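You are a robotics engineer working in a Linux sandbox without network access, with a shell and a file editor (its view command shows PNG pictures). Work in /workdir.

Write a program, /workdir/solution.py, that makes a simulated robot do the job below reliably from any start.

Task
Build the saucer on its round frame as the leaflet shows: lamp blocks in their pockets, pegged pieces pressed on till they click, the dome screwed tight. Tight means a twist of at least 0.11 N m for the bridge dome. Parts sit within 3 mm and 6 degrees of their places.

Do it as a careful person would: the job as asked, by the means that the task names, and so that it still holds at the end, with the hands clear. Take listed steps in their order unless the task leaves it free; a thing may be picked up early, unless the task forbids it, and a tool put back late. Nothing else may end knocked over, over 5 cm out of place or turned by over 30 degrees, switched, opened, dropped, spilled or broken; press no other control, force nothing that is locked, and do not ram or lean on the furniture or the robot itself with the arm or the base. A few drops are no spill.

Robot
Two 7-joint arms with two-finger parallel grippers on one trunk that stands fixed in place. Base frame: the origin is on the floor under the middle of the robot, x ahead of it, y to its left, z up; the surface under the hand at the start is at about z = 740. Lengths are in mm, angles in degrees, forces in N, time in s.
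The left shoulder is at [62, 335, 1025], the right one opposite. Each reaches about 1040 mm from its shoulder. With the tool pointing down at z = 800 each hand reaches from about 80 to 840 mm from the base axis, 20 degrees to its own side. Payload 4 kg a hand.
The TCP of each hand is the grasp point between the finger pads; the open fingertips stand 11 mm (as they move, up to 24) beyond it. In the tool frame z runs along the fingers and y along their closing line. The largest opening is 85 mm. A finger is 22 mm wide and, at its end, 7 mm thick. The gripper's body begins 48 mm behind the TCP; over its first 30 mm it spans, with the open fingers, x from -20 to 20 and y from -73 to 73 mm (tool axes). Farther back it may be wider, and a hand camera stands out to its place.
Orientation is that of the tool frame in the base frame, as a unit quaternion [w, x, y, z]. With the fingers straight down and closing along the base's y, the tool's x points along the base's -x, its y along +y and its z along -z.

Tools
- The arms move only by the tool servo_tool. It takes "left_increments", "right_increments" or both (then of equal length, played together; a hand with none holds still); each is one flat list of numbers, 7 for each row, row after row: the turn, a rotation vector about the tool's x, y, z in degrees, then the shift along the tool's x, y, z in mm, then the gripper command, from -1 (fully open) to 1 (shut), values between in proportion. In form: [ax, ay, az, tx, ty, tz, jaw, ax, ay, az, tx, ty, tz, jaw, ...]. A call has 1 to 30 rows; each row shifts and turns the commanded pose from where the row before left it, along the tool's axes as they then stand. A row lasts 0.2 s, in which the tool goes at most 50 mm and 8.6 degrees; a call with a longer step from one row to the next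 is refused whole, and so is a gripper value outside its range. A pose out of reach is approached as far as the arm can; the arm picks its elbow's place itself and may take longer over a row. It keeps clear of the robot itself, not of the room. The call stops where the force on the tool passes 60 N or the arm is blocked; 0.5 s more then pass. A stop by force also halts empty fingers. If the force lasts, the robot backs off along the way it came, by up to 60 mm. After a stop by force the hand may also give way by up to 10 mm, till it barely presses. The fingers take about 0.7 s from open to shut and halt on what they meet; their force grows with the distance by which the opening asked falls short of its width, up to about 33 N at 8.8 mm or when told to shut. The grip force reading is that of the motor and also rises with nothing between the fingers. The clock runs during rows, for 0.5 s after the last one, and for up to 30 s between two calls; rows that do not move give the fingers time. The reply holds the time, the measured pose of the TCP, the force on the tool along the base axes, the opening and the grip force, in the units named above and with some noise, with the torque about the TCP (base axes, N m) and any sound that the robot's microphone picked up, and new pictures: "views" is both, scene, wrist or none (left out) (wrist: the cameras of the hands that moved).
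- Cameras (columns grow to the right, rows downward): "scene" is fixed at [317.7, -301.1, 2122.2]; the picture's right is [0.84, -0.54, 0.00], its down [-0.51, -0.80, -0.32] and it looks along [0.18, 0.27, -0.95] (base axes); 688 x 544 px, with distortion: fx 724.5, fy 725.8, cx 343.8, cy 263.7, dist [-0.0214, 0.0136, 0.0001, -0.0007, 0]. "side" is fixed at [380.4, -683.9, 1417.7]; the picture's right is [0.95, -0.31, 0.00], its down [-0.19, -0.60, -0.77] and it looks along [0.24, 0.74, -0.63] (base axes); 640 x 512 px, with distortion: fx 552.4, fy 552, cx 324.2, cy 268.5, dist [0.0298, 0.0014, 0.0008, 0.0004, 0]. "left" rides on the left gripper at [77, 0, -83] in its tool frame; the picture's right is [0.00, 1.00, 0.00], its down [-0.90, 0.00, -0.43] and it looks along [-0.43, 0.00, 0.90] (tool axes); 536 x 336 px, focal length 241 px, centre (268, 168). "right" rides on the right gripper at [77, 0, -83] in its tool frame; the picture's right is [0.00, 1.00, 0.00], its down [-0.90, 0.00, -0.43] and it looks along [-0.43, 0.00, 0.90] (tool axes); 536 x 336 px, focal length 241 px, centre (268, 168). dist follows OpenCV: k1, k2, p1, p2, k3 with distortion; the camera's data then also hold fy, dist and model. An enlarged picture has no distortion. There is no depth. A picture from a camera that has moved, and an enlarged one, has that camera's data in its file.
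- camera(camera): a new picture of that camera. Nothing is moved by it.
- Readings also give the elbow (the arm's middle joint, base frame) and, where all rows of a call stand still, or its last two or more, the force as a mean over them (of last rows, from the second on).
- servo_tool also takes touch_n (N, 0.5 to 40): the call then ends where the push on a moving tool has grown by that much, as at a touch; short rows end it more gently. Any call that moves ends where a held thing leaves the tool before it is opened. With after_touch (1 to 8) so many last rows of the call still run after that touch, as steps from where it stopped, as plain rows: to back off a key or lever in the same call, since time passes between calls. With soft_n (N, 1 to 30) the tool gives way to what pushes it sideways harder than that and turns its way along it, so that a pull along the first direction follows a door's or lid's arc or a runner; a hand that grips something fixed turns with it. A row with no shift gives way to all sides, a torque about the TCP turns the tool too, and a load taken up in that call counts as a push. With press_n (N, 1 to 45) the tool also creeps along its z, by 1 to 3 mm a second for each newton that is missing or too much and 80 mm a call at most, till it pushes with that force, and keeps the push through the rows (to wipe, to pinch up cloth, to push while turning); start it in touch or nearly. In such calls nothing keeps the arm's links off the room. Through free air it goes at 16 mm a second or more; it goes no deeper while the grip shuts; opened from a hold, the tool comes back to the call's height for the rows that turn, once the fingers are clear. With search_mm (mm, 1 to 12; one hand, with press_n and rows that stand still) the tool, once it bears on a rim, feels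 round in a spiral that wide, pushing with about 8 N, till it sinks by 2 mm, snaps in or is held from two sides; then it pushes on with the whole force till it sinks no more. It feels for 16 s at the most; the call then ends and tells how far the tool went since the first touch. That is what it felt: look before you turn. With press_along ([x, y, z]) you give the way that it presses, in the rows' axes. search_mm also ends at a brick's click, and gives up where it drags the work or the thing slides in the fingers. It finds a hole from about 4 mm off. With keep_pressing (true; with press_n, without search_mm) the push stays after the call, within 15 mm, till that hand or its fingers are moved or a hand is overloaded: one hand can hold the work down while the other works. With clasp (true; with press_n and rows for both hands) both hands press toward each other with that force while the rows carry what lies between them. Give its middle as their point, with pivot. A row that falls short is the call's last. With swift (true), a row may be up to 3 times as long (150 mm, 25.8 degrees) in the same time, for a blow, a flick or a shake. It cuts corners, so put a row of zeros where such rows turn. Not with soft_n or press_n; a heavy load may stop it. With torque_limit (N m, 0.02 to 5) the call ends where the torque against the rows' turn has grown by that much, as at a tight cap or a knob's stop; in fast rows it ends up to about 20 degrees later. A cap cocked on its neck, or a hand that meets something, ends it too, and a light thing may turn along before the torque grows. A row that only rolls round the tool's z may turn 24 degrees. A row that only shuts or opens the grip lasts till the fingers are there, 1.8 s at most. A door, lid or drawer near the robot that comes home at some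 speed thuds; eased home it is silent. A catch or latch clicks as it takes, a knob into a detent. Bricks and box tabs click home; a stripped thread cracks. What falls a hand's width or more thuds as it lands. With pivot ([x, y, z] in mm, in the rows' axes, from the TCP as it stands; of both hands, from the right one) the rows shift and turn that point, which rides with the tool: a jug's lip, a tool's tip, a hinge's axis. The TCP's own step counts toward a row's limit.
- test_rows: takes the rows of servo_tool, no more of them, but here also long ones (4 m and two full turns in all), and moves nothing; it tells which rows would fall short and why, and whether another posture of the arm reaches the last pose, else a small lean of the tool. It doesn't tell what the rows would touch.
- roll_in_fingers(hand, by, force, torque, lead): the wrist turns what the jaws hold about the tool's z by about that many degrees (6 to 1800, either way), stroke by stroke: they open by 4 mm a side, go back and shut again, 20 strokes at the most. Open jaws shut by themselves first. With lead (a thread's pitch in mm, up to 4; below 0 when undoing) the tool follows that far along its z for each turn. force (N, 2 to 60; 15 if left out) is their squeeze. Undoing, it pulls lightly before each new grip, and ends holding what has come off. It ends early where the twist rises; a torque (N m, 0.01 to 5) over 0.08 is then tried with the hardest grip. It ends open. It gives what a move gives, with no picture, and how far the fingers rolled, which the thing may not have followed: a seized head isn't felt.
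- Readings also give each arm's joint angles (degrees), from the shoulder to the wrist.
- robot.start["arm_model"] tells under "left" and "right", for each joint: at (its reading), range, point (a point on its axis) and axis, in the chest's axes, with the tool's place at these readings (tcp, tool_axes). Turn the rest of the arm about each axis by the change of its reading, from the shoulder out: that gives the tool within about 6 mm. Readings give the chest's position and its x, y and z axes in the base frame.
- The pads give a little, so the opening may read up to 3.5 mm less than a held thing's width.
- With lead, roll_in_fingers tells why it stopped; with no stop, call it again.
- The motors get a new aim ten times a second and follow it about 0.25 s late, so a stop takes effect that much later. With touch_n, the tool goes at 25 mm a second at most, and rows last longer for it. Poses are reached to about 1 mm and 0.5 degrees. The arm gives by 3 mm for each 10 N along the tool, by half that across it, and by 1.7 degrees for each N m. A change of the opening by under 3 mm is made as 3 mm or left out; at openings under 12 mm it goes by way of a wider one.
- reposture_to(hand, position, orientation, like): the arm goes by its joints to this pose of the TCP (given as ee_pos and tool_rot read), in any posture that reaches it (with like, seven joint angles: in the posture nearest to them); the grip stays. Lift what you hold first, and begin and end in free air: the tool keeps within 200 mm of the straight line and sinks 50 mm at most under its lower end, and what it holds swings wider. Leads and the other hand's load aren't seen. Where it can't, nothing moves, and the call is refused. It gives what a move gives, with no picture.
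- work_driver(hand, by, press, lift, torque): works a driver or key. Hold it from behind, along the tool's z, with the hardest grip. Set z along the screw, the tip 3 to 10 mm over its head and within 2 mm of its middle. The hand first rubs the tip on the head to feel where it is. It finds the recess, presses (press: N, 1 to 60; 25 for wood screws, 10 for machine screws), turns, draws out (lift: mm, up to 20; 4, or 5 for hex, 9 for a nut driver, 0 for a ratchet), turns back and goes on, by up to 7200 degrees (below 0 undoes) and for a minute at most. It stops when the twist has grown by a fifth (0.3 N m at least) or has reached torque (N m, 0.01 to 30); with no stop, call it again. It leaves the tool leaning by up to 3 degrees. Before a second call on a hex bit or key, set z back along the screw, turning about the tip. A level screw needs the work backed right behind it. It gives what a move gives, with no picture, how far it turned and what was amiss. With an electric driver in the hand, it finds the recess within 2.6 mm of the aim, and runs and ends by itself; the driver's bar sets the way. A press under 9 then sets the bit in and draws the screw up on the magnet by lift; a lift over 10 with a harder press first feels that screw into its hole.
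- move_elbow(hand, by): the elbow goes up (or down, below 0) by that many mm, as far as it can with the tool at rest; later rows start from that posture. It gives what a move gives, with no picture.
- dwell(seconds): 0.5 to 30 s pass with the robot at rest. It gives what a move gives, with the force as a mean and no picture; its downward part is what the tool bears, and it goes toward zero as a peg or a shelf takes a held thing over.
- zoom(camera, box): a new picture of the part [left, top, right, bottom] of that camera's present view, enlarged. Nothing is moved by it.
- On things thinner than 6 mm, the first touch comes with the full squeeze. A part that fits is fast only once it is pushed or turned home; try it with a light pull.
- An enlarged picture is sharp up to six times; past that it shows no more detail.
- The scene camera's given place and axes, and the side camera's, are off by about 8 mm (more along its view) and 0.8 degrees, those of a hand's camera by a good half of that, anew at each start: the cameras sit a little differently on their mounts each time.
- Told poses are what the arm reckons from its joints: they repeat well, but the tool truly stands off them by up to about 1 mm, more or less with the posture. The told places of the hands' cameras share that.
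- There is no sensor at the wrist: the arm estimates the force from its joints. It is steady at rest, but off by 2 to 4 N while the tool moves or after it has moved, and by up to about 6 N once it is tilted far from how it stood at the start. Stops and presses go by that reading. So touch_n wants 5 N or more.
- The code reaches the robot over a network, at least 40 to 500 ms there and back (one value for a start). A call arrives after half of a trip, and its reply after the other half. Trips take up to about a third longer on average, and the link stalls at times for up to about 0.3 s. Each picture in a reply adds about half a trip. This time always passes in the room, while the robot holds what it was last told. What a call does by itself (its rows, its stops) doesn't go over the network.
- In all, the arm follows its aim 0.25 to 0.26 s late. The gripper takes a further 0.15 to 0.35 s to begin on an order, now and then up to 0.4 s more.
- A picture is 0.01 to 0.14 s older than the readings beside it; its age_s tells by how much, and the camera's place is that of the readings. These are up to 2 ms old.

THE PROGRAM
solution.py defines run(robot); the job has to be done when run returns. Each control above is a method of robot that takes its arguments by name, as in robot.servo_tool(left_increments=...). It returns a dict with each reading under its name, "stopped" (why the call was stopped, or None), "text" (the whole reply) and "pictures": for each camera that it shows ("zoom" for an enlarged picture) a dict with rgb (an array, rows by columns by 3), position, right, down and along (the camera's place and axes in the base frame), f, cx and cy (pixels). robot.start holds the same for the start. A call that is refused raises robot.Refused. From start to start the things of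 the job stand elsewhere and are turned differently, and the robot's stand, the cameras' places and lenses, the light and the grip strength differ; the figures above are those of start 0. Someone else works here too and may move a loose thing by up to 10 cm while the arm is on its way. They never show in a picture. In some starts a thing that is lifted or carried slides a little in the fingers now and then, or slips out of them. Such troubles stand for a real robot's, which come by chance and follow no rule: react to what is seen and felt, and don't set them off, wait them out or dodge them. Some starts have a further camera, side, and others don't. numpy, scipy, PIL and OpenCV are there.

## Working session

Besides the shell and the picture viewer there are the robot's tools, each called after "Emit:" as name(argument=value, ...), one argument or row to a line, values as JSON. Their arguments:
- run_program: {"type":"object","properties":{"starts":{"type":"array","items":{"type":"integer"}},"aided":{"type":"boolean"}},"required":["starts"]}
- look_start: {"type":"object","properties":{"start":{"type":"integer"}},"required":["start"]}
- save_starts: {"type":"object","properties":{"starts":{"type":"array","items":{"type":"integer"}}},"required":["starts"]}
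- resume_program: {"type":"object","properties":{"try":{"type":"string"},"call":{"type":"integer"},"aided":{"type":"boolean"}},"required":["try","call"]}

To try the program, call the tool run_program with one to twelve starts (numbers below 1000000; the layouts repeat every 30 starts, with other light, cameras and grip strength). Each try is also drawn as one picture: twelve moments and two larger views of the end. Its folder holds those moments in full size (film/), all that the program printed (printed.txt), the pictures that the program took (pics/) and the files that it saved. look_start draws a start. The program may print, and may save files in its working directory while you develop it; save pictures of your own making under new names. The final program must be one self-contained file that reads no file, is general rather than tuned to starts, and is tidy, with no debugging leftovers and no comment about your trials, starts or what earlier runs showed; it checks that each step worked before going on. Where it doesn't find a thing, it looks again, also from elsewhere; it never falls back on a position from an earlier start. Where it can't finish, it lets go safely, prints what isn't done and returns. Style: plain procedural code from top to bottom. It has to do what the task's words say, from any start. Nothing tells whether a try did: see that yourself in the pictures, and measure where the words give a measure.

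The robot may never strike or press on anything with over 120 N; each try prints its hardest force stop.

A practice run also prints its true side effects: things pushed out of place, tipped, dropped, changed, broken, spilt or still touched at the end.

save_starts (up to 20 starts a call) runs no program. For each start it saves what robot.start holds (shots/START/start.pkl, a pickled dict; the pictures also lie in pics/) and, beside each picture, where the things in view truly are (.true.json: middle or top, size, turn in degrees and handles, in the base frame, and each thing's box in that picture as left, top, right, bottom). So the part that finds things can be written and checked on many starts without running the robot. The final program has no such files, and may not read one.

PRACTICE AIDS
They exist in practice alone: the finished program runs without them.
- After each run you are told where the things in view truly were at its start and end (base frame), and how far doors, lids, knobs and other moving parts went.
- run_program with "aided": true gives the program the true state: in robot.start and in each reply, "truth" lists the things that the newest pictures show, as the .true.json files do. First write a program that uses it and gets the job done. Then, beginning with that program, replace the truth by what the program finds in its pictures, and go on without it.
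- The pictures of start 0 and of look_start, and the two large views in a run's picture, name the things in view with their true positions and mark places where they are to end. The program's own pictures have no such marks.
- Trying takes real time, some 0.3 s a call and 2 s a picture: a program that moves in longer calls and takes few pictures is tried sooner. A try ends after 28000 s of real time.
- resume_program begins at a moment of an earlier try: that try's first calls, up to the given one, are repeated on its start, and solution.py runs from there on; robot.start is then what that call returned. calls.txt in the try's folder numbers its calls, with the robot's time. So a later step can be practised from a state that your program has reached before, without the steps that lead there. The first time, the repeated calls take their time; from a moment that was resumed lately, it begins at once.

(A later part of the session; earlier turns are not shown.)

```bash
cd /workdir && cat src/40_cam.py src/50_shapes.py src/55_gripper.py
```

```text
# ---------------------------------------------------------------- cameras

MOUNT = shift(77, 0, -83) @ turn([0, -25.5, 0]) @ yaw(90)  # a hand camera in its tool frame
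WIDTH, HEIGHT, FOCAL = 536, 336, 240.7


def camera_pose(view):
    return view["tool"] @ S["mount"][view["hand"]]


def project(view, points):
    """The pixels of points in the base frame."""
    d = apply(inv(camera_pose(view)), points)
    return view["centre"] + view["f"] * d[..., :2] / np.maximum(d[..., 2:], 1)


def picture(hand, box):
    """An enlarged picture of a part of a hand camera's view."""
    shot = S["robot"].zoom(camera=hand, box=[float(v) for v in box])["pictures"]["zoom"]
    told = shift(shot["position"])
    told[:3, :3] = Rotation.from_matrix(np.stack([shot["right"], shot["down"], shot["along"]], 1)).as_matrix()
    return {"hand": hand, "tool": told @ inv(MOUNT), "read": tool(hand), "gap": gap(hand), "rgb": shot["rgb"],
            "f": shot["f"], "centre": np.array([shot["cx"], shot["cy"]]) - 0.5}


def picture_of(hand, points, margin):
    """A picture that takes in some points and a margin around them, as far as the camera's view allows."""
    size = np.array([WIDTH, HEIGHT])
    whole = {"hand": hand, "tool": tool(hand), "f": FOCAL, "centre": size / 2}
    pixels = project(whole, points)
    spare = margin * FOCAL / np.linalg.norm(np.mean(points, 0) - camera_pose(whole)[:3, 3])
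    low, high = np.clip(pixels.min(0) - spare, 0, size), np.clip(pixels.max(0) + spare, 0, size)
    extent = size * np.clip(((high - low) / size).max(), 0.17, 1)
    corner = np.clip((low + high - extent) / 2, 0, size - extent)
    return picture(hand, np.round([*corner, *(corner + extent)]))


def looking(point, distance, facing, lean=25.5):
    """The tool pose whose camera has a point a little above the middle of its view.

    With the usual lean the camera looks straight down; facing is the tool's yaw.
    """
    T = yaw(facing) @ turn([0, lean, 0]) @ DOWN
    sight = (T @ MOUNT)[:3, :3] @ unit([0, -0.12, 1])
    return placed(T @ MOUNT, point - distance * sight) @ inv(MOUNT)


def leaned_into_reach(hand, T, point, most=45):
    """A tool pose tipped about a point towards the shoulder, or away from it, until the arm gets there."""
    axis = unit(np.cross(UP, S["arms"][hand]["shoulder"] - T[:3, 3]))
    for angle in sorted(range(-most, most + 1, 3), key=abs):
        tipped = about(point, angle * axis) @ T
        if within_reach(hand, tipped, 12):
            return tipped
    return T


# ---------------------------------------------------------------- shapes

CELL = 0.4  # the grid of a solid's height maps


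def piece(rings, colour, cut=0):
    """Outlines stacked from bottom to top.  With cut 1 it is a hollow from above, with -1 from below."""
    return {"rings": np.array(rings, float), "colour": colour, "cut": cut}


def drum(profile, colour, cut=0):
    """A round piece from a list of (radius, height)."""
    angles = np.linspace(0, 360, max(24, int(2.2 * np.max(profile, 0)[0])), endpoint=False)
    return piece([polar(r, angles, z) for r, z in profile], colour, cut)


def block(profile, colour, cut=0):
    """A square piece from a list of (half length, half width, height)."""
    along, across = (np.linspace(-1, 1, max(2, int(half)), endpoint=False) for half in profile[0][:2])
    x = np.r_[along, 1 + 0 * across, -along, -1 + 0 * across]
    y = np.r_[-1 + 0 * along, across, 1 + 0 * along, -across]
    return piece([np.c_[a * x, b * y, z + 0 * x] for a, b, z in profile], colour, cut)


def sector(inner, outer, half, low, high, colour, cut=0):
    """A piece of a ring about the saucer's axis.  Its heights are functions of the radius."""
    side = np.linspace(inner, outer, int((outer - inner) / 2.2), endpoint=False)
    out, back = (np.linspace(-half, half, int(r * half / 65) + 2, endpoint=False) for r in (outer, inner))
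    r = np.r_[side, outer + 0 * out, inner + outer - side, inner + 0 * back]
    angle = np.r_[-half + 0 * side, out, half + 0 * side, -back]
    return piece([polar(r, angle, low(r)), polar(r, angle, high(r))], colour, cut)


def moved(T, *pieces):
    return [{**p, "rings": apply(T, p["rings"])} for p in pieces]


def units(vectors):
    return vectors / np.maximum(np.linalg.norm(vectors, axis=-1, keepdims=True), 1e-9)


def mesh(p):
    """The edges of a piece as rows of (middle, stretch, normal, other normal), and its side faces."""
    rings = p["rings"] * [1, 1, -1] if p["cut"] < 0 else p["rings"]
    rings = rings[::-1] if p["cut"] < 0 else rings
    along = np.roll(rings, -1, 1) - rings
    middles = rings + along / 2
    rise = np.diff(rings, axis=0)
    sides = units(np.cross(along[1:] + along[:-1], np.diff(middles, axis=0))) * (-1 if p["cut"] else 1)
    faces = np.concatenate([0 * sides[:1] - UP, sides, 0 * sides[:1] + UP])
    edges = [np.stack([middles, along, faces[:-1], faces[1:]], -2).reshape(-1, 4, 3)]
    spots = []
    for band, normals in enumerate(sides):
        count = int(np.abs(rise[band, :, 2]).max() / 2.5 + 0.7)
        for share in (np.arange(count) + 0.5) / max(count, 1):
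            points = rings[band] + share * rise[band]
            edges.append(np.stack([points, rise[band] / count, np.roll(normals, 1, 0), normals], 1))
            spots.append(np.stack([points + along[band] / 2, normals], 1))
    edges, spots = np.concatenate(edges), np.concatenate(spots + [np.zeros((0, 2, 3))])
    flip = [1, 1, -1 if p["cut"] < 0 else 1]
    return edges * flip, spots * flip


def cells_of(solid, points):
    """Where points, in a solid's own frame, lie on its height maps."""
    cells = ((points[..., :2] - solid["low"][:2]) / CELL + 0.5).astype(int)
    cells = np.clip(cells, 0, np.array(solid["top"].shape) - 1)
    return cells[..., 0], cells[..., 1]


def contains(solid, points):
    cells = cells_of(solid, points)
    return (points[..., 2] < solid["top"][cells]) & (points[..., 2] > solid["bottom"][cells])


def build(pieces):
    """A solid: its height maps, the edges that may show, and spots of its surface with their colours."""
    corners = np.concatenate([p["rings"].reshape(-1, 3) for p in pieces])
    low, high = corners.min(0) - 1, corners.max(0) + 1
    x, y = np.meshgrid(*(np.arange(low[i], high[i], CELL) for i in (0, 1)), indexing="ij")
    radius = np.hypot(x, y)
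    top, bottom, paint = np.full(x.shape, -99.0), np.full(x.shape, 99.0), np.zeros(x.shape, np.uint8)
    for p in pieces:
        for ring in p["rings"]:
            outline = np.round((ring[:, 1::-1] - low[1::-1]) / CELL * 16).astype(np.int32)
            where = np.nonzero(cv2.fillPoly(np.zeros(x.shape, np.uint8), [outline], 1, shift=4))
            radii = np.hypot(ring[:, 0], ring[:, 1])
            z = np.interp(radius[where], np.sort(radii), ring[np.argsort(radii), 2])
            before = top[where]
            if p["cut"] >= 0:
                top[where] = np.minimum(before, z) if p["cut"] else np.maximum(before, z)
            if p["cut"] <= 0:
                bottom[where] = np.maximum(bottom[where], z) if p["cut"] else np.minimum(bottom[where], z)
            paint[where] = np.where(top[where] != before, COLOURS.index(p["colour"]), paint[where])
    solid = {"low": low, "high": high, "top": top, "bottom": bottom}

    meshes = [mesh(p) for p in pieces]
    edges = np.concatenate([m[0] for m in meshes])
    steep = np.where(np.abs(edges[:, 2:3, 2]) < np.abs(edges[:, 3:4, 2]), edges[:, 2], edges[:, 3])
    flat = (edges[:, 2] + edges[:, 3] - steep)[:, 2:] * UP
    bent = (edges[:, 2] * edges[:, 3]).sum(1) < 0.99999
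    solid["edges"] = edges[bent & ~contains(solid, edges[:, 0] + 0.7 * steep - 0.03 * flat)]

    plain = (cv2.dilate(paint, np.ones((5, 5))) == cv2.erode(paint, np.ones((5, 5)))) & (top > bottom)
    every = int(np.clip(np.sqrt(plain.sum() / 300), 3, 10))
    plain &= (np.indices(x.shape) % every == 0).all(0)
    lids = [np.stack([np.c_[x[plain], y[plain], z[plain]], np.tile(way * UP, (plain.sum(), 1))], 1)
            for z, way in ((top, 1), (bottom, -1))]
    spots = np.concatenate(lids + [m[1] for m in meshes])
    colours = np.concatenate([paint[plain], np.full(plain.sum(), COLOURS.index(pieces[0]["colour"]))]
                             + [np.full(len(m[1]), COLOURS.index(p["colour"])) for m, p in zip(meshes, pieces)])
    bare = ~contains(solid, spots[:, 0] + 0.7 * spots[:, 1])
    solid["spots"], solid["colours"] = spots[bare], colours[bare]
    solid["points"] = np.concatenate([solid["edges"][:, 0], solid["spots"][:, 0]])
    filled = top > bottom
    solid["areas"] = {COLOURS[c]: (paint[filled] == c).sum() for c in np.unique(solid["colours"])}
    solid["centre"] = np.array([x[filled].mean(), y[filled].mean(), (top + bottom)[filled].mean() / 2])
    solid["size"] = np.linalg.norm(solid["points"] - solid["centre"], axis=1).max()
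    return solid


# ---------------------------------------------------------------- the kit

# log(red / green) and log(blue / green), the spread of each, and the range of log brightness against the mat's
TINTS = {"grey": (0.02, -0.01, 0.17, 0.17, -0.1, 1.5), "black": (0.05, 0, 0.25, 0.25, -3, 0.25),
         "white": (0.02, 0, 0.15, 0.15, 0.7, 3), "cream": (0.05, -0.15, 0.15, 0.2, 0.4, 3),
         "amber": (0.2, -0.9, 0.35, 1.0, 0.2, 3), "metal": (0.1, -0.1, 0.3, 0.3, -1, 3),
         "red": (0.95, -0.1, 0.4, 0.4, -0.7, 1), "beacon": (1.15, -0.05, 0.9, 0.3, -1.5, 2),
         "orange": (0.62, -0.85, 0.33, 0.33, -0.1, 1.2), "yellow": (0.24, -1.3, 0.45, 0.45, 0, 1.2),
         "green": (-0.65, -0.56, 0.23, 0.23, -0.5, 0.7), "teal": (-0.68, 0.04, 0.23, 0.23, -0.2, 1),
         "blue": (-0.39, 0.59, 0.25, 0.25, -0.4, 0.8), "purple": (0.37, 0.56, 0.3, 0.3, -0.2, 1),
         "board": (-0.35, -0.35, 0.22, 0.22, -0.3, 0.9), "dome": (-0.45, 0.35, 0.3, 0.3, -0.8, 1.2),
         "mat": (-0.41, -0.19, 0.15, 0.15, -1.5, 0.6), "wood": (0.25, -0.32, 0.18, 0.18, -3, 3)}
COLOURS = list(TINTS)
FLOOR, DECK = 3.0, 8.0  # the frame's floor and the top of its ribs
PANELS = {"yellow": 96, "blue": 152, "red": 40, "black": -40, "orange": -96, "green": -152}
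HULLS = {"teal": -68, "white": 180, "purple": 68}
KIT = ["yellow panel", "blue panel", "red panel", "orange panel", "green panel", "teal hull", "purple hull",
       "black panel", "white hull", "tower", "board", "dome", "beacon", "wedge", "lamp"]  # the most distinct first
ROUND = ("tower", "dome", "beacon")
POCKET = 94.5  # the radius at which the lamps sit
MAT = 10.0  # the mat's thickness
WALL = 210.0  # how far the table reaches beyond the mat's left edge; there is a wall
APRON = 40.0  # how far it reaches beyond the mat's front edge


def level(z):
    return lambda r: z + 0 * r


def vault(inner, outer, high, drop, lift=0.0):
    """The top of a deck piece, which falls away towards its rim."""
    return lambda r: high + lift - drop * np.clip((r - inner) / (outer - inner), 0, 1) ** 1.6


def frame_pieces():
    pieces = [drum([(118, 0), (118, DECK)], "grey"), drum([(111, FLOOR), (111, DECK)], "grey", 1),
              drum([(76, FLOOR), (76, DECK)], "grey"), drum([(67, FLOOR), (67, DECK)], "grey", 1),
              drum([(32, FLOOR), (32, DECK)], "grey"), drum([(2.9, DECK), (2.9, 52.2), (2.1, 53)], "metal")]
    for angle in (12, 68, 124, 180, -124, -68, -12):
        pieces += moved(yaw(angle) @ shift(72, 0, 0), block([(42, 2.6, FLOOR), (42, 2.6, DECK)], "grey"))
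    bosses = [(94, a) for a in (26, 61, 78.5, 117, 131, 173, -166, -137, -113.5, -81, -61, -25)]
    bosses += [(50, a) for a in (46, 104, 151, -144, -104, -32)] + [(52, 0), (83, 0)]
    for r, angle in bosses:
        pieces += moved(shift(polar(r, angle)), drum([(5.2, FLOOR), (5.2, DECK)], "grey"),
                        drum([(1.8, DECK), (1.8, DECK + 5), (1.2, DECK + 6)], "grey"))
    for y in (-14, 14):
        pieces += moved(shift(4.8, y, 0), drum([(1.8, DECK), (1.8, DECK + 3), (1.2, DECK + 3.5)], "grey"))
    for colour, angle in PANELS.items():
        pieces += moved(shift(polar(81.5, angle)), drum([(5.2, FLOOR), (5.2, FLOOR + 0.1)], colour))
        pieces += moved(pocket_seat(angle), block([(14.4, 6.4, 0), (14.4, 6.4, 4.6)], "grey"),
                        block([(12.5, 5.0, 0), (13.3, 5.3, 4.6)], "grey", 1))
    for colour, angle in HULLS.items():
        pieces += moved(shift(polar(50, angle + 14)), drum([(5.2, FLOOR), (5.2, FLOOR + 0.1)], colour))
    return pieces


def pocket_seat(angle):
    return yaw(angle) @ shift(POCKET, 0, FLOOR) @ yaw(90)


def lamp_pieces():
    pieces = [block([(12, 4.5, 0), (12, 4.5, 12)], "cream")]
    for x in (-7, 0, 7):
        pieces += moved(shift(x, 0, 0), drum([(2.1, 12), (2.1, 12.6)], "amber"))
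    return pieces


def panel_pieces(colour):
    top = 72, 117, 14.7, 5.6
    return [sector(72, 117, 27.5, level(0), vault(*top), "grey"),
            sector(76.5, 92.5, 11, vault(*top), vault(*top, 0.4), colour)]


def hull_pieces(colour):
    top = 28, 71, 28, 4
    return [sector(28, 71, 55.5, level(0), vault(*top), "grey"),
            sector(35.7, 47.8, 36.4, vault(*top), vault(*top, 0.4), colour)]


def wedge_pieces():
    top = 28, 117, 28, 8
    pieces = [sector(28, 117, 11.5, level(0), vault(*top), "grey")]
    pieces += moved(shift(9.5, 0, 0), sector(20.5, 105.5, 11.5, level(0), level(18), "grey", -1))
    for x in (52, 83):
        pieces += moved(shift(x, 0, 0), drum([(5, 0), (5, 18)], "grey"), drum([(2.4, 0), (2.4, 7)], "grey", -1))
    return pieces + moved(shift(92, 0, 0), block([(19.8, 12.9, 20), (19.8, 12.9, 33.5)], "grey")) + moved(
        shift(90, 0, 0), drum([(2.4, 33.5), (2.4, 41.6)], "grey"))


def board_pieces():
    pieces = [drum([(23, 8), (23, 9.6)], "board"), drum([(8, 0), (8, 19)], "black"),
              drum([(3.45, 0), (3.45, 19)], "black", 1)]
    pieces += moved(shift(-16.5, 0, 0), block([(3.5, 7, 9.6), (3.5, 7, 14.9)], "white"))
    for angle in range(-120, 121, 40):
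        pieces += moved(yaw(angle) @ shift(18, 0, 0), block([(1.5, 2, 9.6), (1.5, 2, 11)], "cream"))
    return pieces


def tower_pieces():
    return [drum([(26.5, 0), (27, 0.5), (27, 34.6), (25, 36.6)], "grey"), drum([(24.5, 0), (24.5, 22)], "grey", -1),
            drum([(3.4, 0), (3.4, 36.6)], "black", 1)]


def dome_pieces():
    cap = [(19.4 * np.sin(a), 19.4 * np.cos(a) - 2.4) for a in np.radians(np.linspace(50.2, 4, 8))]
    return [drum([(16, 0), (16, 9.3)], "metal"), drum(cap, "dome")]


def beacon_pieces():
    return [drum([(6.9, 0), (6.9, 12.2), (6.1, 13)], "beacon")]


def seat_of(name):
    """A thing's place in the frame's own axes."""
    places = {"dome": (0, 0, DECK + 36.6), "beacon": (90, 0, DECK + 33.7)}
    return yaw({**PANELS, **HULLS}.get(name.split()[0], 0)) @ shift(*places.get(name, (0, 0, DECK)))


def steps():
    """The leaflet's steps in their order: the name of each thing and its place."""
    names = ["board", *(colour + " panel" for colour in PANELS), *(colour + " hull" for colour in HULLS),
             "wedge", "tower", "dome", "beacon"]
    return [("lamp", pocket_seat(angle)) for angle in PANELS.values()] + [(name, seat_of(name)) for name in names]


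def make_solids():
    pieces = {"frame": frame_pieces(), "lamp": lamp_pieces(), "board": board_pieces(), "wedge": wedge_pieces(),
              "tower": tower_pieces(), "dome": dome_pieces(), "beacon": beacon_pieces()}
    pieces.update({colour + " panel": panel_pieces(colour) for colour in PANELS})
    pieces.update({colour + " hull": hull_pieces(colour) for colour in HULLS})
    S["pieces"] = pieces
    S["solids"] = {name: build(pieces[name]) for name in pieces}


# ---------------------------------------------------------------- the gripper's shape

def fingertip(opening):
    """How far the fingertips stand beyond the TCP."""
    return np.sqrt(57.5 ** 2 - (opening / 2 - 5.7) ** 2) - 33


def gripper_boxes(opening):
    """The hand as boxes (lowest corner, highest corner) in the tool frame, from the fingertips upwards."""
    tip, pad = fingertip(opening), opening / 2
    finger = [[[-11, pad, tip - 20], [11, pad + 7.5, tip]],
              [[-13.5, pad, tip - 40], [13.5, pad + 15, tip - 20]],
              [[-19, pad, -78], [19, pad + 33, tip - 40]]]
    boxes = [[[a[0], min(s * a[1], s * b[1]), a[2]], [b[0], max(s * a[1], s * b[1]), b[2]]]
             for a, b in finger for s in (1, -1)]
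    body = [[[-20, -pad - 1, -78], [20, pad + 1, -48]], [[-20, -68, -105], [20, 68, -60]],
            [[-58, -42, -125], [42, 42, -72]], [[-46, -46, -330], [46, 46, -125]]]
    cameras = [[[35, -16, -125], [104, 16, -74]], [[30, -48, -190], [82, 48, -125]]]
    return np.array(boxes + body + cameras, float)


def hand_points(opening):
    """Points all over the hand, in the tool frame."""
    points = []
    for low, high in gripper_boxes(opening):
        counts = np.ceil((high - low) / 10).astype(int)
        shares = np.argwhere(np.ones(counts + 1)) / counts
        points.append(low + (high - low) * shares[((shares == 0) | (shares == 1)).any(1)])
    return np.concatenate(points)
```

```bash
cd /workdir && cat src/60_fit.py src/65_search.py
```

```text
# ---------------------------------------------------------------- fitting a solid's edges to pictures

def span_in_box(starts, rays, low, high):
    """The shares of their lengths at which rays enter and leave a box."""
    rays = np.where(np.abs(rays) < 1e-9, 1e-9, rays)
    a, b = (low - starts) / rays, (high - starts) / rays
    return np.maximum(np.minimum(a, b).max(-1), 0), np.minimum(np.maximum(a, b).min(-1), 1)


def behind(solid, pose, points, eye):
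    """Which points a solid hides from the eye."""
    starts = apply(inv(pose), points)
    rays = apply(inv(pose), eye) - starts
    enter, leave = span_in_box(starts, rays, solid["low"], solid["high"])
    hidden = leave > enter
    shares = enter[hidden, None] + (leave - enter)[hidden, None] * np.linspace(0, 1, 28) ** 1.5
    hidden[hidden] = contains(solid, starts[hidden, None] + shares[..., None] * rays[hidden, None]).any(1)
    return hidden


def in_sight(solid, pose, view, points, normals, others=()):
    """Which surface points lie in the picture, hidden neither by solids nor by the fingers."""
    eye = camera_pose(view)[:3, 3]
    pixels = project(view, points)
    seen = ((pixels > 4) & (pixels < np.array(view["rgb"].shape[1::-1]) - 5)).all(1)
    starts = apply(inv(view["tool"]), points[seen])[:, None]
    boxes = gripper_boxes(view["gap"])[:8] + [[-1.2, -0.5, 0], [1.2, 0.5, 1.2]]
    enter, leave = span_in_box(starts, apply(inv(view["tool"]), eye) - starts, boxes[:, 0], boxes[:, 1])
    seen[seen] = (leave < enter).all(1)
    lifted = points + 0.7 * normals + 0.5 * units(eye - points)
    for other in [(solid, pose), *others]:
        seen[seen] = ~behind(*other, lifted[seen], eye)
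    return seen


def facing_edges(solid, pose, towards):
    """The creases and outlines that face an eye: points, directions, outward normals and how clear they are."""
    edges = solid["edges"] @ pose[:3, :3].T
    points, directions, normals = edges[:, 0] + pose[:3, 3], edges[:, 1], edges[:, 2:]
    front = (normals * (towards - points)[:, None]).sum(2) > 0
    crease = (normals[:, 0] * normals[:, 1]).sum(1) < 0.85
    shown = (front[:, 0] != front[:, 1]) | (front[:, 0] & crease)
    normals = normals[shown] * front[shown, :, None]
    lit = normals[:, :, 2].max(1)
    clear = np.interp(lit, [0.2, 0.8], [0.3, 1.0])
    return points[shown], directions[shown], units(normals.sum(1)), clear


def evenly(keep, stretches, most):
    """The numbers of some of the kept edges, evenly spread over their length."""
    lengths = np.linalg.norm(stretches, axis=1) * keep
    return np.nonzero(np.diff(np.floor(np.cumsum(lengths) / max(lengths.sum() / most, 1.0)), prepend=0))[0]


def visible_edges(solid, pose, view, others=(), most=700):
    points, directions, normals, clear = facing_edges(solid, pose, camera_pose(view)[:3, 3])
    keep = evenly(in_sight(solid, pose, view, points, normals, others), directions, most)
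    return apply(inv(pose), points[keep]), units(directions[keep]) @ pose[:3, :3], clear[keep]


def smoothed(view, level):
    """The picture, made smaller by so many halvings."""
    if level not in view.setdefault("levels", {}):
        view["levels"][level] = cv2.pyrDown(smoothed(view, level - 1)) if level else cv2.GaussianBlur(
            view["rgb"].astype(np.float32), (0, 0), 0.7)
    return view["levels"][level]


def find_edges(view, pixels, normals, reach):
    """Looks along each normal for the nearest clear edge.  Gives its offset in pixels and its strength."""
    level = int(np.clip(np.log2(reach / 4.5), 0, 3))
    scale = 2 ** level
    offsets = np.arange(-np.ceil(2 * reach / scale) - 2, np.ceil(2 * reach / scale) + 3) / 2
    line = pixels[:, None] / scale + offsets[:, None] * normals[:, None]
    beside = 1.3 * normals[:, None, ::-1] * [1, -1]
    colours = sum(cv2.remap(smoothed(view, level), (line + side * beside).astype(np.float32), None,
                            cv2.INTER_CUBIC, borderMode=cv2.BORDER_REPLICATE) for side in (-1, 0, 1)) / 3
    slope = np.linalg.norm(colours[:, 2:] - colours[:, :-2], axis=2)
    before, here, after, offsets = slope[:, :-2], slope[:, 1:-1], slope[:, 2:], offsets[2:-2] * scale
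    strength = np.where((here >= before) & (here > after), here / (here + 15), 0)
    best = np.arange(len(pixels)), np.argmax(strength * np.exp(-0.5 * (offsets / reach) ** 2), 1)
    fine = 0.25 * scale * (before[best] - after[best]) / np.minimum(before[best] - 2 * here[best] + after[best], -1e-6)
    return offsets[best[1]] + np.clip(fine, -scale / 4, scale / 4), strength[best]


def edge_rows(solid, pose, view, edges, reach):
    """For each edge point: how a motion of the solid shifts it, its miss (both in mm) and its strength."""
    camera = camera_pose(view)
    points = apply(pose, edges[0])
    pixels = project(view, points)
    normals = units((project(view, points + 0.1 * edges[1] @ pose[:3, :3].T) - pixels)[:, ::-1] * [1, -1])
    local = apply(inv(camera), points)
    size = np.maximum(local[:, 2], 20) / view["f"]
    pull = np.c_[normals, -(normals * local[:, :2]).sum(1) / np.maximum(local[:, 2], 20)] @ camera[:3, :3].T
    offsets, strength = find_edges(view, pixels, normals, np.clip(reach / size.mean(), 1.6, 50))
    levers = np.radians(np.cross(points - apply(pose, solid["centre"]), pull))
    return np.c_[pull, levers], offsets * size, strength, size.mean()


def nudged(solid, pose, step):
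    return shift(step[:3]) @ about(apply(pose, solid["centre"]), step[3:]) @ pose


def fit(solid, pose, views, reaches=(5, 3, 2, 1, 0.5), doubt=(10, 10, 10, 15, 15, 15), others=(), axes=np.eye(4)):
    """Moves a solid till its edges lie on those of the pictures.

    The search for edges narrows through the reaches.  The doubt tells how far the given pose may be off,
    along and about the given axes.  Gives the pose, the share of the edges that were met, and the information matrix.
    """
    weigh = np.kron(np.eye(2), axes[:3, :3]) / doubt
    prior, start = weigh @ weigh.T, pose
    met, information = 0.0, prior
    for reach in reaches:
        seen = [(view, visible_edges(solid, pose, view, others)) for view in views]
        seen = [(view, edges) for view, edges in seen if len(edges[0]) > 8]
        if not seen:
            return pose, 0.0, prior
        clear = np.concatenate([edges[2] for _, edges in seen])
        for _ in range(2):
            rows = [edge_rows(solid, pose, view, edges, reach) for view, edges in seen]
            J, miss, strength = (np.concatenate([row[i] for row in rows]) for i in range(3))
            pixel = np.concatenate([np.full(len(row[1]), row[3]) for row in rows])
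            spread = np.maximum(reach / 3, 0.5 * pixel + 0.05)
            gone = np.r_[apply(pose, solid["centre"]) - apply(start, solid["centre"]), rotvec(pose @ inv(start))]
            step = np.zeros(6)
            for softness in (2, 1.5, 1, 1):
                close = 1 / (1 + ((miss - J @ step) / (softness * spread)) ** 2)
                weights = 0.15 * clear * strength ** 2 * (close / spread) ** 2
                information = J.T @ (weights[:, None] * J) + prior
                step = np.linalg.solve(information, J.T @ (weights * miss) - prior @ gone)
            pose = nudged(solid, pose, step)
        hits = np.minimum(1.6 * strength, 1) * np.exp(-((miss - J @ step) / (pixel + 0.25)) ** 2)
        met = hits @ clear / clear.sum()
    return pose, met, information


def around(pose, mm):
    """A pose, and others in a ring about it."""
    return [pose] + [shift(polar(mm, angle)) @ pose for angle in range(0, 360, 45)]


def best_fit(solid, starts, views, *arguments, **options):
    """Fits from the first start.  Unless that is very good, a clearly better fit from another start replaces it."""
    first = fit(solid, starts[0], views, *arguments, **options)
    others = [fit(solid, start, views, *arguments, **options) for start in starts[1:] if first[1] < 0.85]
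    return max([first] + [other for other in others if other[1] > first[1] + 0.08], key=lambda result: result[1])


# ---------------------------------------------------------------- finding a solid in pictures

def tints(rgb):
    rgb = np.log(rgb.astype(np.float32) + 4)
    return np.stack([rgb[..., 0] - rgb[..., 1], rgb[..., 2] - rgb[..., 1], np.log(np.exp(rgb).mean(-1))], -1)


def colour_cast(views):
    """How far a camera's tints are off, judged by the mat."""
    pixels = np.concatenate([tints(view["rgb"][::4, ::4]).reshape(-1, 3) for view in views])[:, :2]
    return np.median(pixels[pixels[:, 0] < -0.22], 0) - TINTS["mat"][:2]


def true_tints(view, rgb):
    """Tints without the camera's cast, and brightness against that of the mat."""
    if "cast" not in view:
        pixels = tints(view["rgb"][::4, ::4]).reshape(-1, 3) - [*S["cast"][view["hand"]], 0]
        shades = np.where(pixels[:, 0] < -0.22, 0, np.where(pixels[:, 1] < -0.25, 0.33, 0.5))
        mat = pixels[:, 0] < -0.22
        lit = mat if mat.mean() > 0.1 else pixels[:, 2] > np.median(pixels[:, 2]) - 0.5
        view["cast"] = np.array([*S["cast"][view["hand"]], np.median((pixels[:, 2] - shades)[lit])], np.float32)
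    return tints(rgb) - view["cast"]


def likeness(values, colour):
    """How well tints agree with a colour, from 0 to 1."""
    a, b, spread_a, spread_b, dark, bright = TINTS[colour]
    off = np.maximum(dark - values[..., 2], 0) + np.maximum(values[..., 2] - bright, 0)
    return np.exp(-np.hypot((values[..., 0] - a) / spread_a, (values[..., 1] - b) / spread_b) ** 3 - (off / 0.2) ** 2)


def ground(view, pixels, z):
    """Where the rays of pixels meet a level plane."""
    camera = camera_pose(view)
    pixels = np.asarray(pixels, float)
    rays = np.concatenate([(pixels - view["centre"]) / view["f"], 1 + 0 * pixels[..., :1]], -1) @ camera[:3, :3].T
    return camera[:3, 3] + rays * (camera[2, 3] - z) / np.maximum(-rays[..., 2:], 0.5)


def level_view(view, grid, cell):
    """The true tints that a picture shows on a grid of points, its colours there, and where it shows them."""
    pixels = project(view, grid).astype(np.float32)
    size = np.linalg.norm(camera_pose(view)[2, 3] - grid[0, 0, 2]) / view["f"]
    level = int(np.clip(np.log2(cell / size), 0, 3))
    rgb = cv2.remap(smoothed(view, level), pixels / 2 ** level, None, cv2.INTER_LINEAR, borderMode=cv2.BORDER_REPLICATE)
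    return true_tints(view, rgb), rgb, ((pixels > 1) & (pixels < np.array(view["rgb"].shape[1::-1]) - 2)).all(-1)


def level_grid(low, high, cell, z):
    x, y = np.meshgrid(np.arange(low[0], high[0], cell), np.arange(low[1], high[1], cell), indexing="ij")
    return np.stack([x, y, z + 0 * x], -1)


def covered(view, grid, points):
    """Where a thing, given by some points, and a margin around it hide a level grid from a camera."""
    eye, corner = camera_pose(view)[:3, 3], grid[0, 0]
    points = points[points[:, 2] < eye[2] - 40]
    cell, mask = grid[1, 0, 0] - corner[0], np.zeros(grid.shape[:2], np.uint8)
    if len(points):
        cells = (eye + (points - eye) * (eye[2] - corner[2]) / (eye[2] - points[:, 2:]) - corner) / cell
        outline = cv2.convexHull(np.round(cells[:, 1::-1]).astype(np.int32))
        cv2.polylines(cv2.fillConvexPoly(mask, outline, 1), [outline], True, 1, int(16 / cell))
    return mask > 0


def plan(view, cell):
    """A picture redrawn as from straight above, with a blurred map of the directions of its edges."""
    if cell not in view.setdefault("plans", {}):
        corners = ground(view, [[0, 0], [WIDTH, 0], [0, HEIGHT], [WIDTH, HEIGHT]], S["table"] + 20)
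        grid = level_grid(corners.min(0), corners.max(0), cell, S["table"] + 20)
        values, rgb, shown = level_view(view, grid, cell)
        shown &= ~covered(view, grid, S["leaflet"])
        gx, gy = (cv2.Sobel(rgb, -1, *order) / 8 for order in ((0, 1), (1, 0)))
        xx, yy, xy = (gx * gx).sum(2), (gy * gy).sum(2), (gx * gy).sum(2)
        field = np.stack([yy - xx, -2 * xy], -1) * (shown / (xx + yy + 15 ** 2))[..., None]
        view["plans"][cell] = {"grid": grid, "tints": values, "shown": shown, "colours": {},
                               "field": 1.5 * cv2.GaussianBlur(field.astype(np.float32), (0, 0), 1.0)}
    return view["plans"][cell]


def colour_map(flat, colour):
    if colour not in flat["colours"]:
        flat["colours"][colour] = (likeness(flat["tints"], colour) * flat["shown"]).astype(np.float32)
    return flat["colours"][colour]


def upper_spots(solid, pose, sees):
    """The spots of a solid that face up and are seen, by their colours."""
    points, normals = apply(pose, solid["spots"][:, 0]), solid["spots"][:, 1] @ pose[:3, :3].T
    keep = normals[:, 2] > 0.6
    keep[keep] = sees(points[keep], normals[keep])
    groups = {COLOURS[c]: points[keep & (solid["colours"] == c)] for c in np.unique(solid["colours"][keep])}
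    return {colour: group[::len(group) // 40 + 1] for colour, group in groups.items() if len(group) > 2}


def template(solid, lie):
    """What a solid that lies a certain way shows from straight above."""
    pose = lie @ shift(-solid["centre"])

    def sees(points, normals):
        return ~behind(solid, pose, points + 0.7 * normals + 0.5 * UP, 1e4 * UP)

    points, stretches, normals, clear = facing_edges(solid, pose, 1e4 * UP)
    keep = evenly((clear > 0.6) & sees(points, normals), stretches, 30 + 2 * solid["size"])
    return {"pose": pose, "edges": points[keep], "angles": np.degrees(np.arctan2(*stretches[keep, 1::-1].T)),
            "spots": upper_spots(solid, pose, sees), "top": points[keep, 2].mean(),
            "foot": apply(pose, solid["points"])[:, 2].min()}


def lies(name):
    """The ways that a thing may lie, as turns from upright."""
    if name == "lamp":
        return [turn([0, pitch, 0]) @ turn([roll, 0, 0])
                for roll, pitch in ((0, 0), (45, 0), (90, 0), (0, 38), (90, 38), (0, 90))]
    if name == "wedge":
        sides = [turn([side * roll, 0, 0]) @ yaw(-side * 11.5) for side in (1, -1) for roll in (45, 90, 125, 155)]
        return [np.eye(4), turn([180, 0, 0])] + sides
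    if name == "board":
        return [np.eye(4)] + [turn(polar(lean, axis)) for lean in (28, 48) for axis in range(0, 360, 90)]
    pitches = {"beacon": [45, 90], "dome": [18, 33], "tower": [16]}.get(name, [])
    return [np.eye(4)] + [turn([0, pitch, 0]) for pitch in pitches]


def guesses(name, view, allowed):
    """Rough poses of a thing in one picture, each with a score.  allowed tells where its middle may be."""
    solid = S["solids"][name]
    cell = 1.0 if solid["size"] < 25 else 2.0 if solid["size"] < 100 else 2.5
    flat, eye, found = plan(view, cell), camera_pose(view)[:3, 3], []
    if "templates" not in solid:
        solid["templates"] = [template(solid, lie) for lie in lies(name)]
    for shape in solid["templates"]:
        scale = (eye[2] - S["table"] - 20) / (eye[2] - S["table"] - 8 - shape["top"] + shape["foot"]) / cell
        likely = flat["shown"].copy()
        for colour, spots in shape["spots"].items():
            width = 2 * int(scale * np.hypot(*spots[:, :2].T).max()) + 3
            wanted = 0.25 * scale ** 2 * CELL ** 2 * min(solid["areas"][colour], 0.5 * (width / scale / CELL) ** 2)
            if name != "frame" or colour == "grey":
                likely &= cv2.boxFilter(colour_map(flat, colour), -1, (width, width), normalize=False) > wanted
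        cells = np.argwhere(likely)[allowed(flat["grid"][likely])]
        stride = int(np.sqrt(len(cells) / 1500)) + 1
        cells = cells[(cells % stride == 0).all(1)]
        if not len(cells):
            continue
        rim = int(scale * solid["size"]) + 2
        rows = flat["shown"].shape[1] + 2 * rim
        starts = (cells + rim) @ [rows, 1]
        field = np.pad(flat["field"][..., 0] + 1j * flat["field"][..., 1], rim).ravel()
        maps = {colour: np.pad(colour_map(flat, colour), rim).ravel() for colour in shape["spots"]}
        angles = np.arange(0, 360, min(12, 200 * cell / solid["size"]))
        angles = angles[:1] if name in ROUND and tilt(shape["pose"]) < 1 else angles
        scores = np.zeros((len(angles), len(cells)))
        for i, angle in enumerate(angles):
            def places(points):
                return starts[:, None] + np.round(scale * apply(yaw(angle), points)[:, :2]).astype(int) @ [rows, 1]

            wave = np.exp(-2j * np.radians(shape["angles"] + angle)).astype(np.complex64)
            scores[i] = (field[places(shape["edges"])] @ wave).real / len(wave)
            scores[i] += np.mean([maps[colour][places(spots)].mean(1) for colour, spots in shape["spots"].items()], 0)
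        for _ in range(8 if name == "lamp" else 2):
            i, k = np.unravel_index(np.argmax(scores), scores.shape)
            pose = stood(solid, yaw(angles[i]) @ shape["pose"], shape["top"], eye, flat["grid"][tuple(cells[k])])
            found.append((scores[i, k], pose))
            near = np.hypot(*(cells - cells[k]).T) * cell < 0.6 * solid["size"]
            scores[np.ix_(np.abs(wrap(angles - np.array(angles[i]))) < (999 if name == "lamp" else 40), near)] = 0
    return found


def support(points):
    """The height of the mat or the table under points."""
    return S["table"] + MAT * on_mat(points)


def over_frame(points):
    """How high the frame, as far as it is built, stands over the mat under points."""
    solid = S["solids"]["frame"]
    return np.maximum(solid["top"][cells_of(solid, apply(inv(S["frame"]), points))], 0) if "frame" in S else 0.0


def stood(solid, pose, top, eye, through):
    """Stands a centred solid on what is under it so that its top, seen from the eye, shows at a given point."""
    position = through
    for _ in range(2):
        points = apply(shift(*position[:2], 0) @ pose, solid["points"][::5])
        low = points[:, 2] < points[:, 2].min() + 3
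        raised = 0 if solid is S["solids"]["frame"] else np.percentile(over_frame(points[low]), 80)
        z = support(points[low]).mean() + raised - points[:, 2].min()
        position = eye + (through - eye) * (z + top - eye[2]) / (through[2] - eye[2]) - top * UP
    return shift(position) @ pose


def colours_met(solid, pose, views, others=()):
    """How well the pictures show a solid's colours where they belong, from 0 to 1."""
    shares = {}
    for view in views:
        spots = upper_spots(solid, pose, lambda points, normals: in_sight(solid, pose, view, points, normals, others))
        for colour, points in spots.items():
            u, v = np.round(project(view, points)).astype(int).T
            shares.setdefault(colour, []).extend(likeness(true_tints(view, smoothed(view, 0)[v, u]), colour))
    return np.mean([np.mean(share) for share in shares.values()]) if shares else 0.0


def showing(views, solid, pose, most=3):
    """The pictures that show a solid's middle, those from steepest above first."""
    middle = apply(pose, solid["centre"])
    views = [view for view in views if (np.abs(project(view, middle) - [WIDTH / 2, HEIGHT / 2]) < [WIDTH / 2, HEIGHT / 2]).all()]
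    return sorted(views, key=lambda view: unit(middle - camera_pose(view)[:3, 3])[2])[:most]


def lights_showing(pose, view):
    """How squarely a lamp block's top faces a camera, and how much yellower it is where the lights belong."""
    spots = np.array([[x, y, 12.2] for y in (0, -3.2, 3.2) for x in (-7, 0, 7)])
    points = apply(pose, spots)
    if not in_sight(S["solids"]["lamp"], pose, view, points, np.tile(pose[:3, 2], (9, 1))).all():
        return 0.0, 0.0
    blue = tints(cv2.remap(smoothed(view, 0), project(view, points[None]).astype(np.float32), None, cv2.INTER_LINEAR))[0, :, 1]
    return unit(camera_pose(view)[:3, 3] - points[1]) @ pose[:3, 2], np.median(blue[3:]) - blue[:3].mean()


def right_way_up(pose, views):
    """A lamp block's outline fits two ways.  Its top shows the lights in some picture, its bottom in none."""
    poses = pose, pose @ about([0, 0, 6], [180, 0, 0])
    sights = [(*lights_showing(poses[face], view), face) for face in (0, 1) for view in views]
    _, yellower, face = max(sights, key=lambda sight: sight[1] * min(sight[0], 0.4))
    return poses[face if yellower > 0.1 else 1 - max(sights)[2]]


def levelled(solid, pose):
    """A pose set exactly level, where the thing lies nearly so on flat ground."""
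    axis = max((sign * pose[:3, i] for i in range(3) for sign in (1, -1)), key=lambda axis: axis[2])
    points = apply(pose, solid["points"])
    if angle_between(axis, UP) > 5 or np.ptp(support(points) + over_frame(points)) > 0:
        return pose
    return about(apply(pose, solid["centre"]), unit(np.cross(axis, UP)) * angle_between(axis, UP)) @ pose


def sunk(solid, pose):
    """The share of a solid that would lie inside the frame."""
    points = apply(pose, solid["points"])
    heights = over_frame(points)
    return np.mean((heights > 0) & (points[:, 2] < S["frame"][2, 3] + heights - 2))


def refined(name, pose, views, reaches=(6, 4, 3, 2, 1)):
    """How well the pictures agree with a rough pose once it is fitted to them, and that pose."""
    solid = S["solids"][name]
    views = showing(views, solid, pose)
    others = [(S["solids"]["frame"], S["frame"])] if name != "frame" and on_frame(apply(pose, solid["centre"]), 30) else []
    scale = np.clip(solid["size"] / 30, 0.6, 1)
    pose, met, _ = fit(solid, pose, views, [scale * reach for reach in reaches], (5, 5, 4, 12, 12, 12), others)
    if name == "lamp" and views:
        pose, met, _ = fit(solid, right_way_up(pose, views), views, [0.5], others=others)
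    return (2 * met + colours_met(solid, pose, views, others)) / 3 - (sunk(solid, pose) if others else 0), pose


def search(name, views, allowed, tries, alike):
    """The poses at which the pictures may show a thing, the best first, each with its agreement.

    So many guesses are tried in all, and so many at one place.
    """
    solid, places, found = S["solids"][name], [], []
    for score, pose in sorted((g for view in views for g in guesses(name, view, allowed)), key=lambda guess: -guess[0]):
        place = apply(pose, solid["centre"])
        near = sum(np.hypot(*(place - other)[:2]) < 0.8 * solid["size"] for other in places)
        if score > 0.45 and len(places) < tries and near < alike:
            places.append(place)
            found.append(refined(name, pose, views))
    found = [(score, pose) for score, pose in found if allowed(apply(pose, [solid["centre"]]))[0]]
    return sorted(found, key=lambda entry: -entry[0])
```

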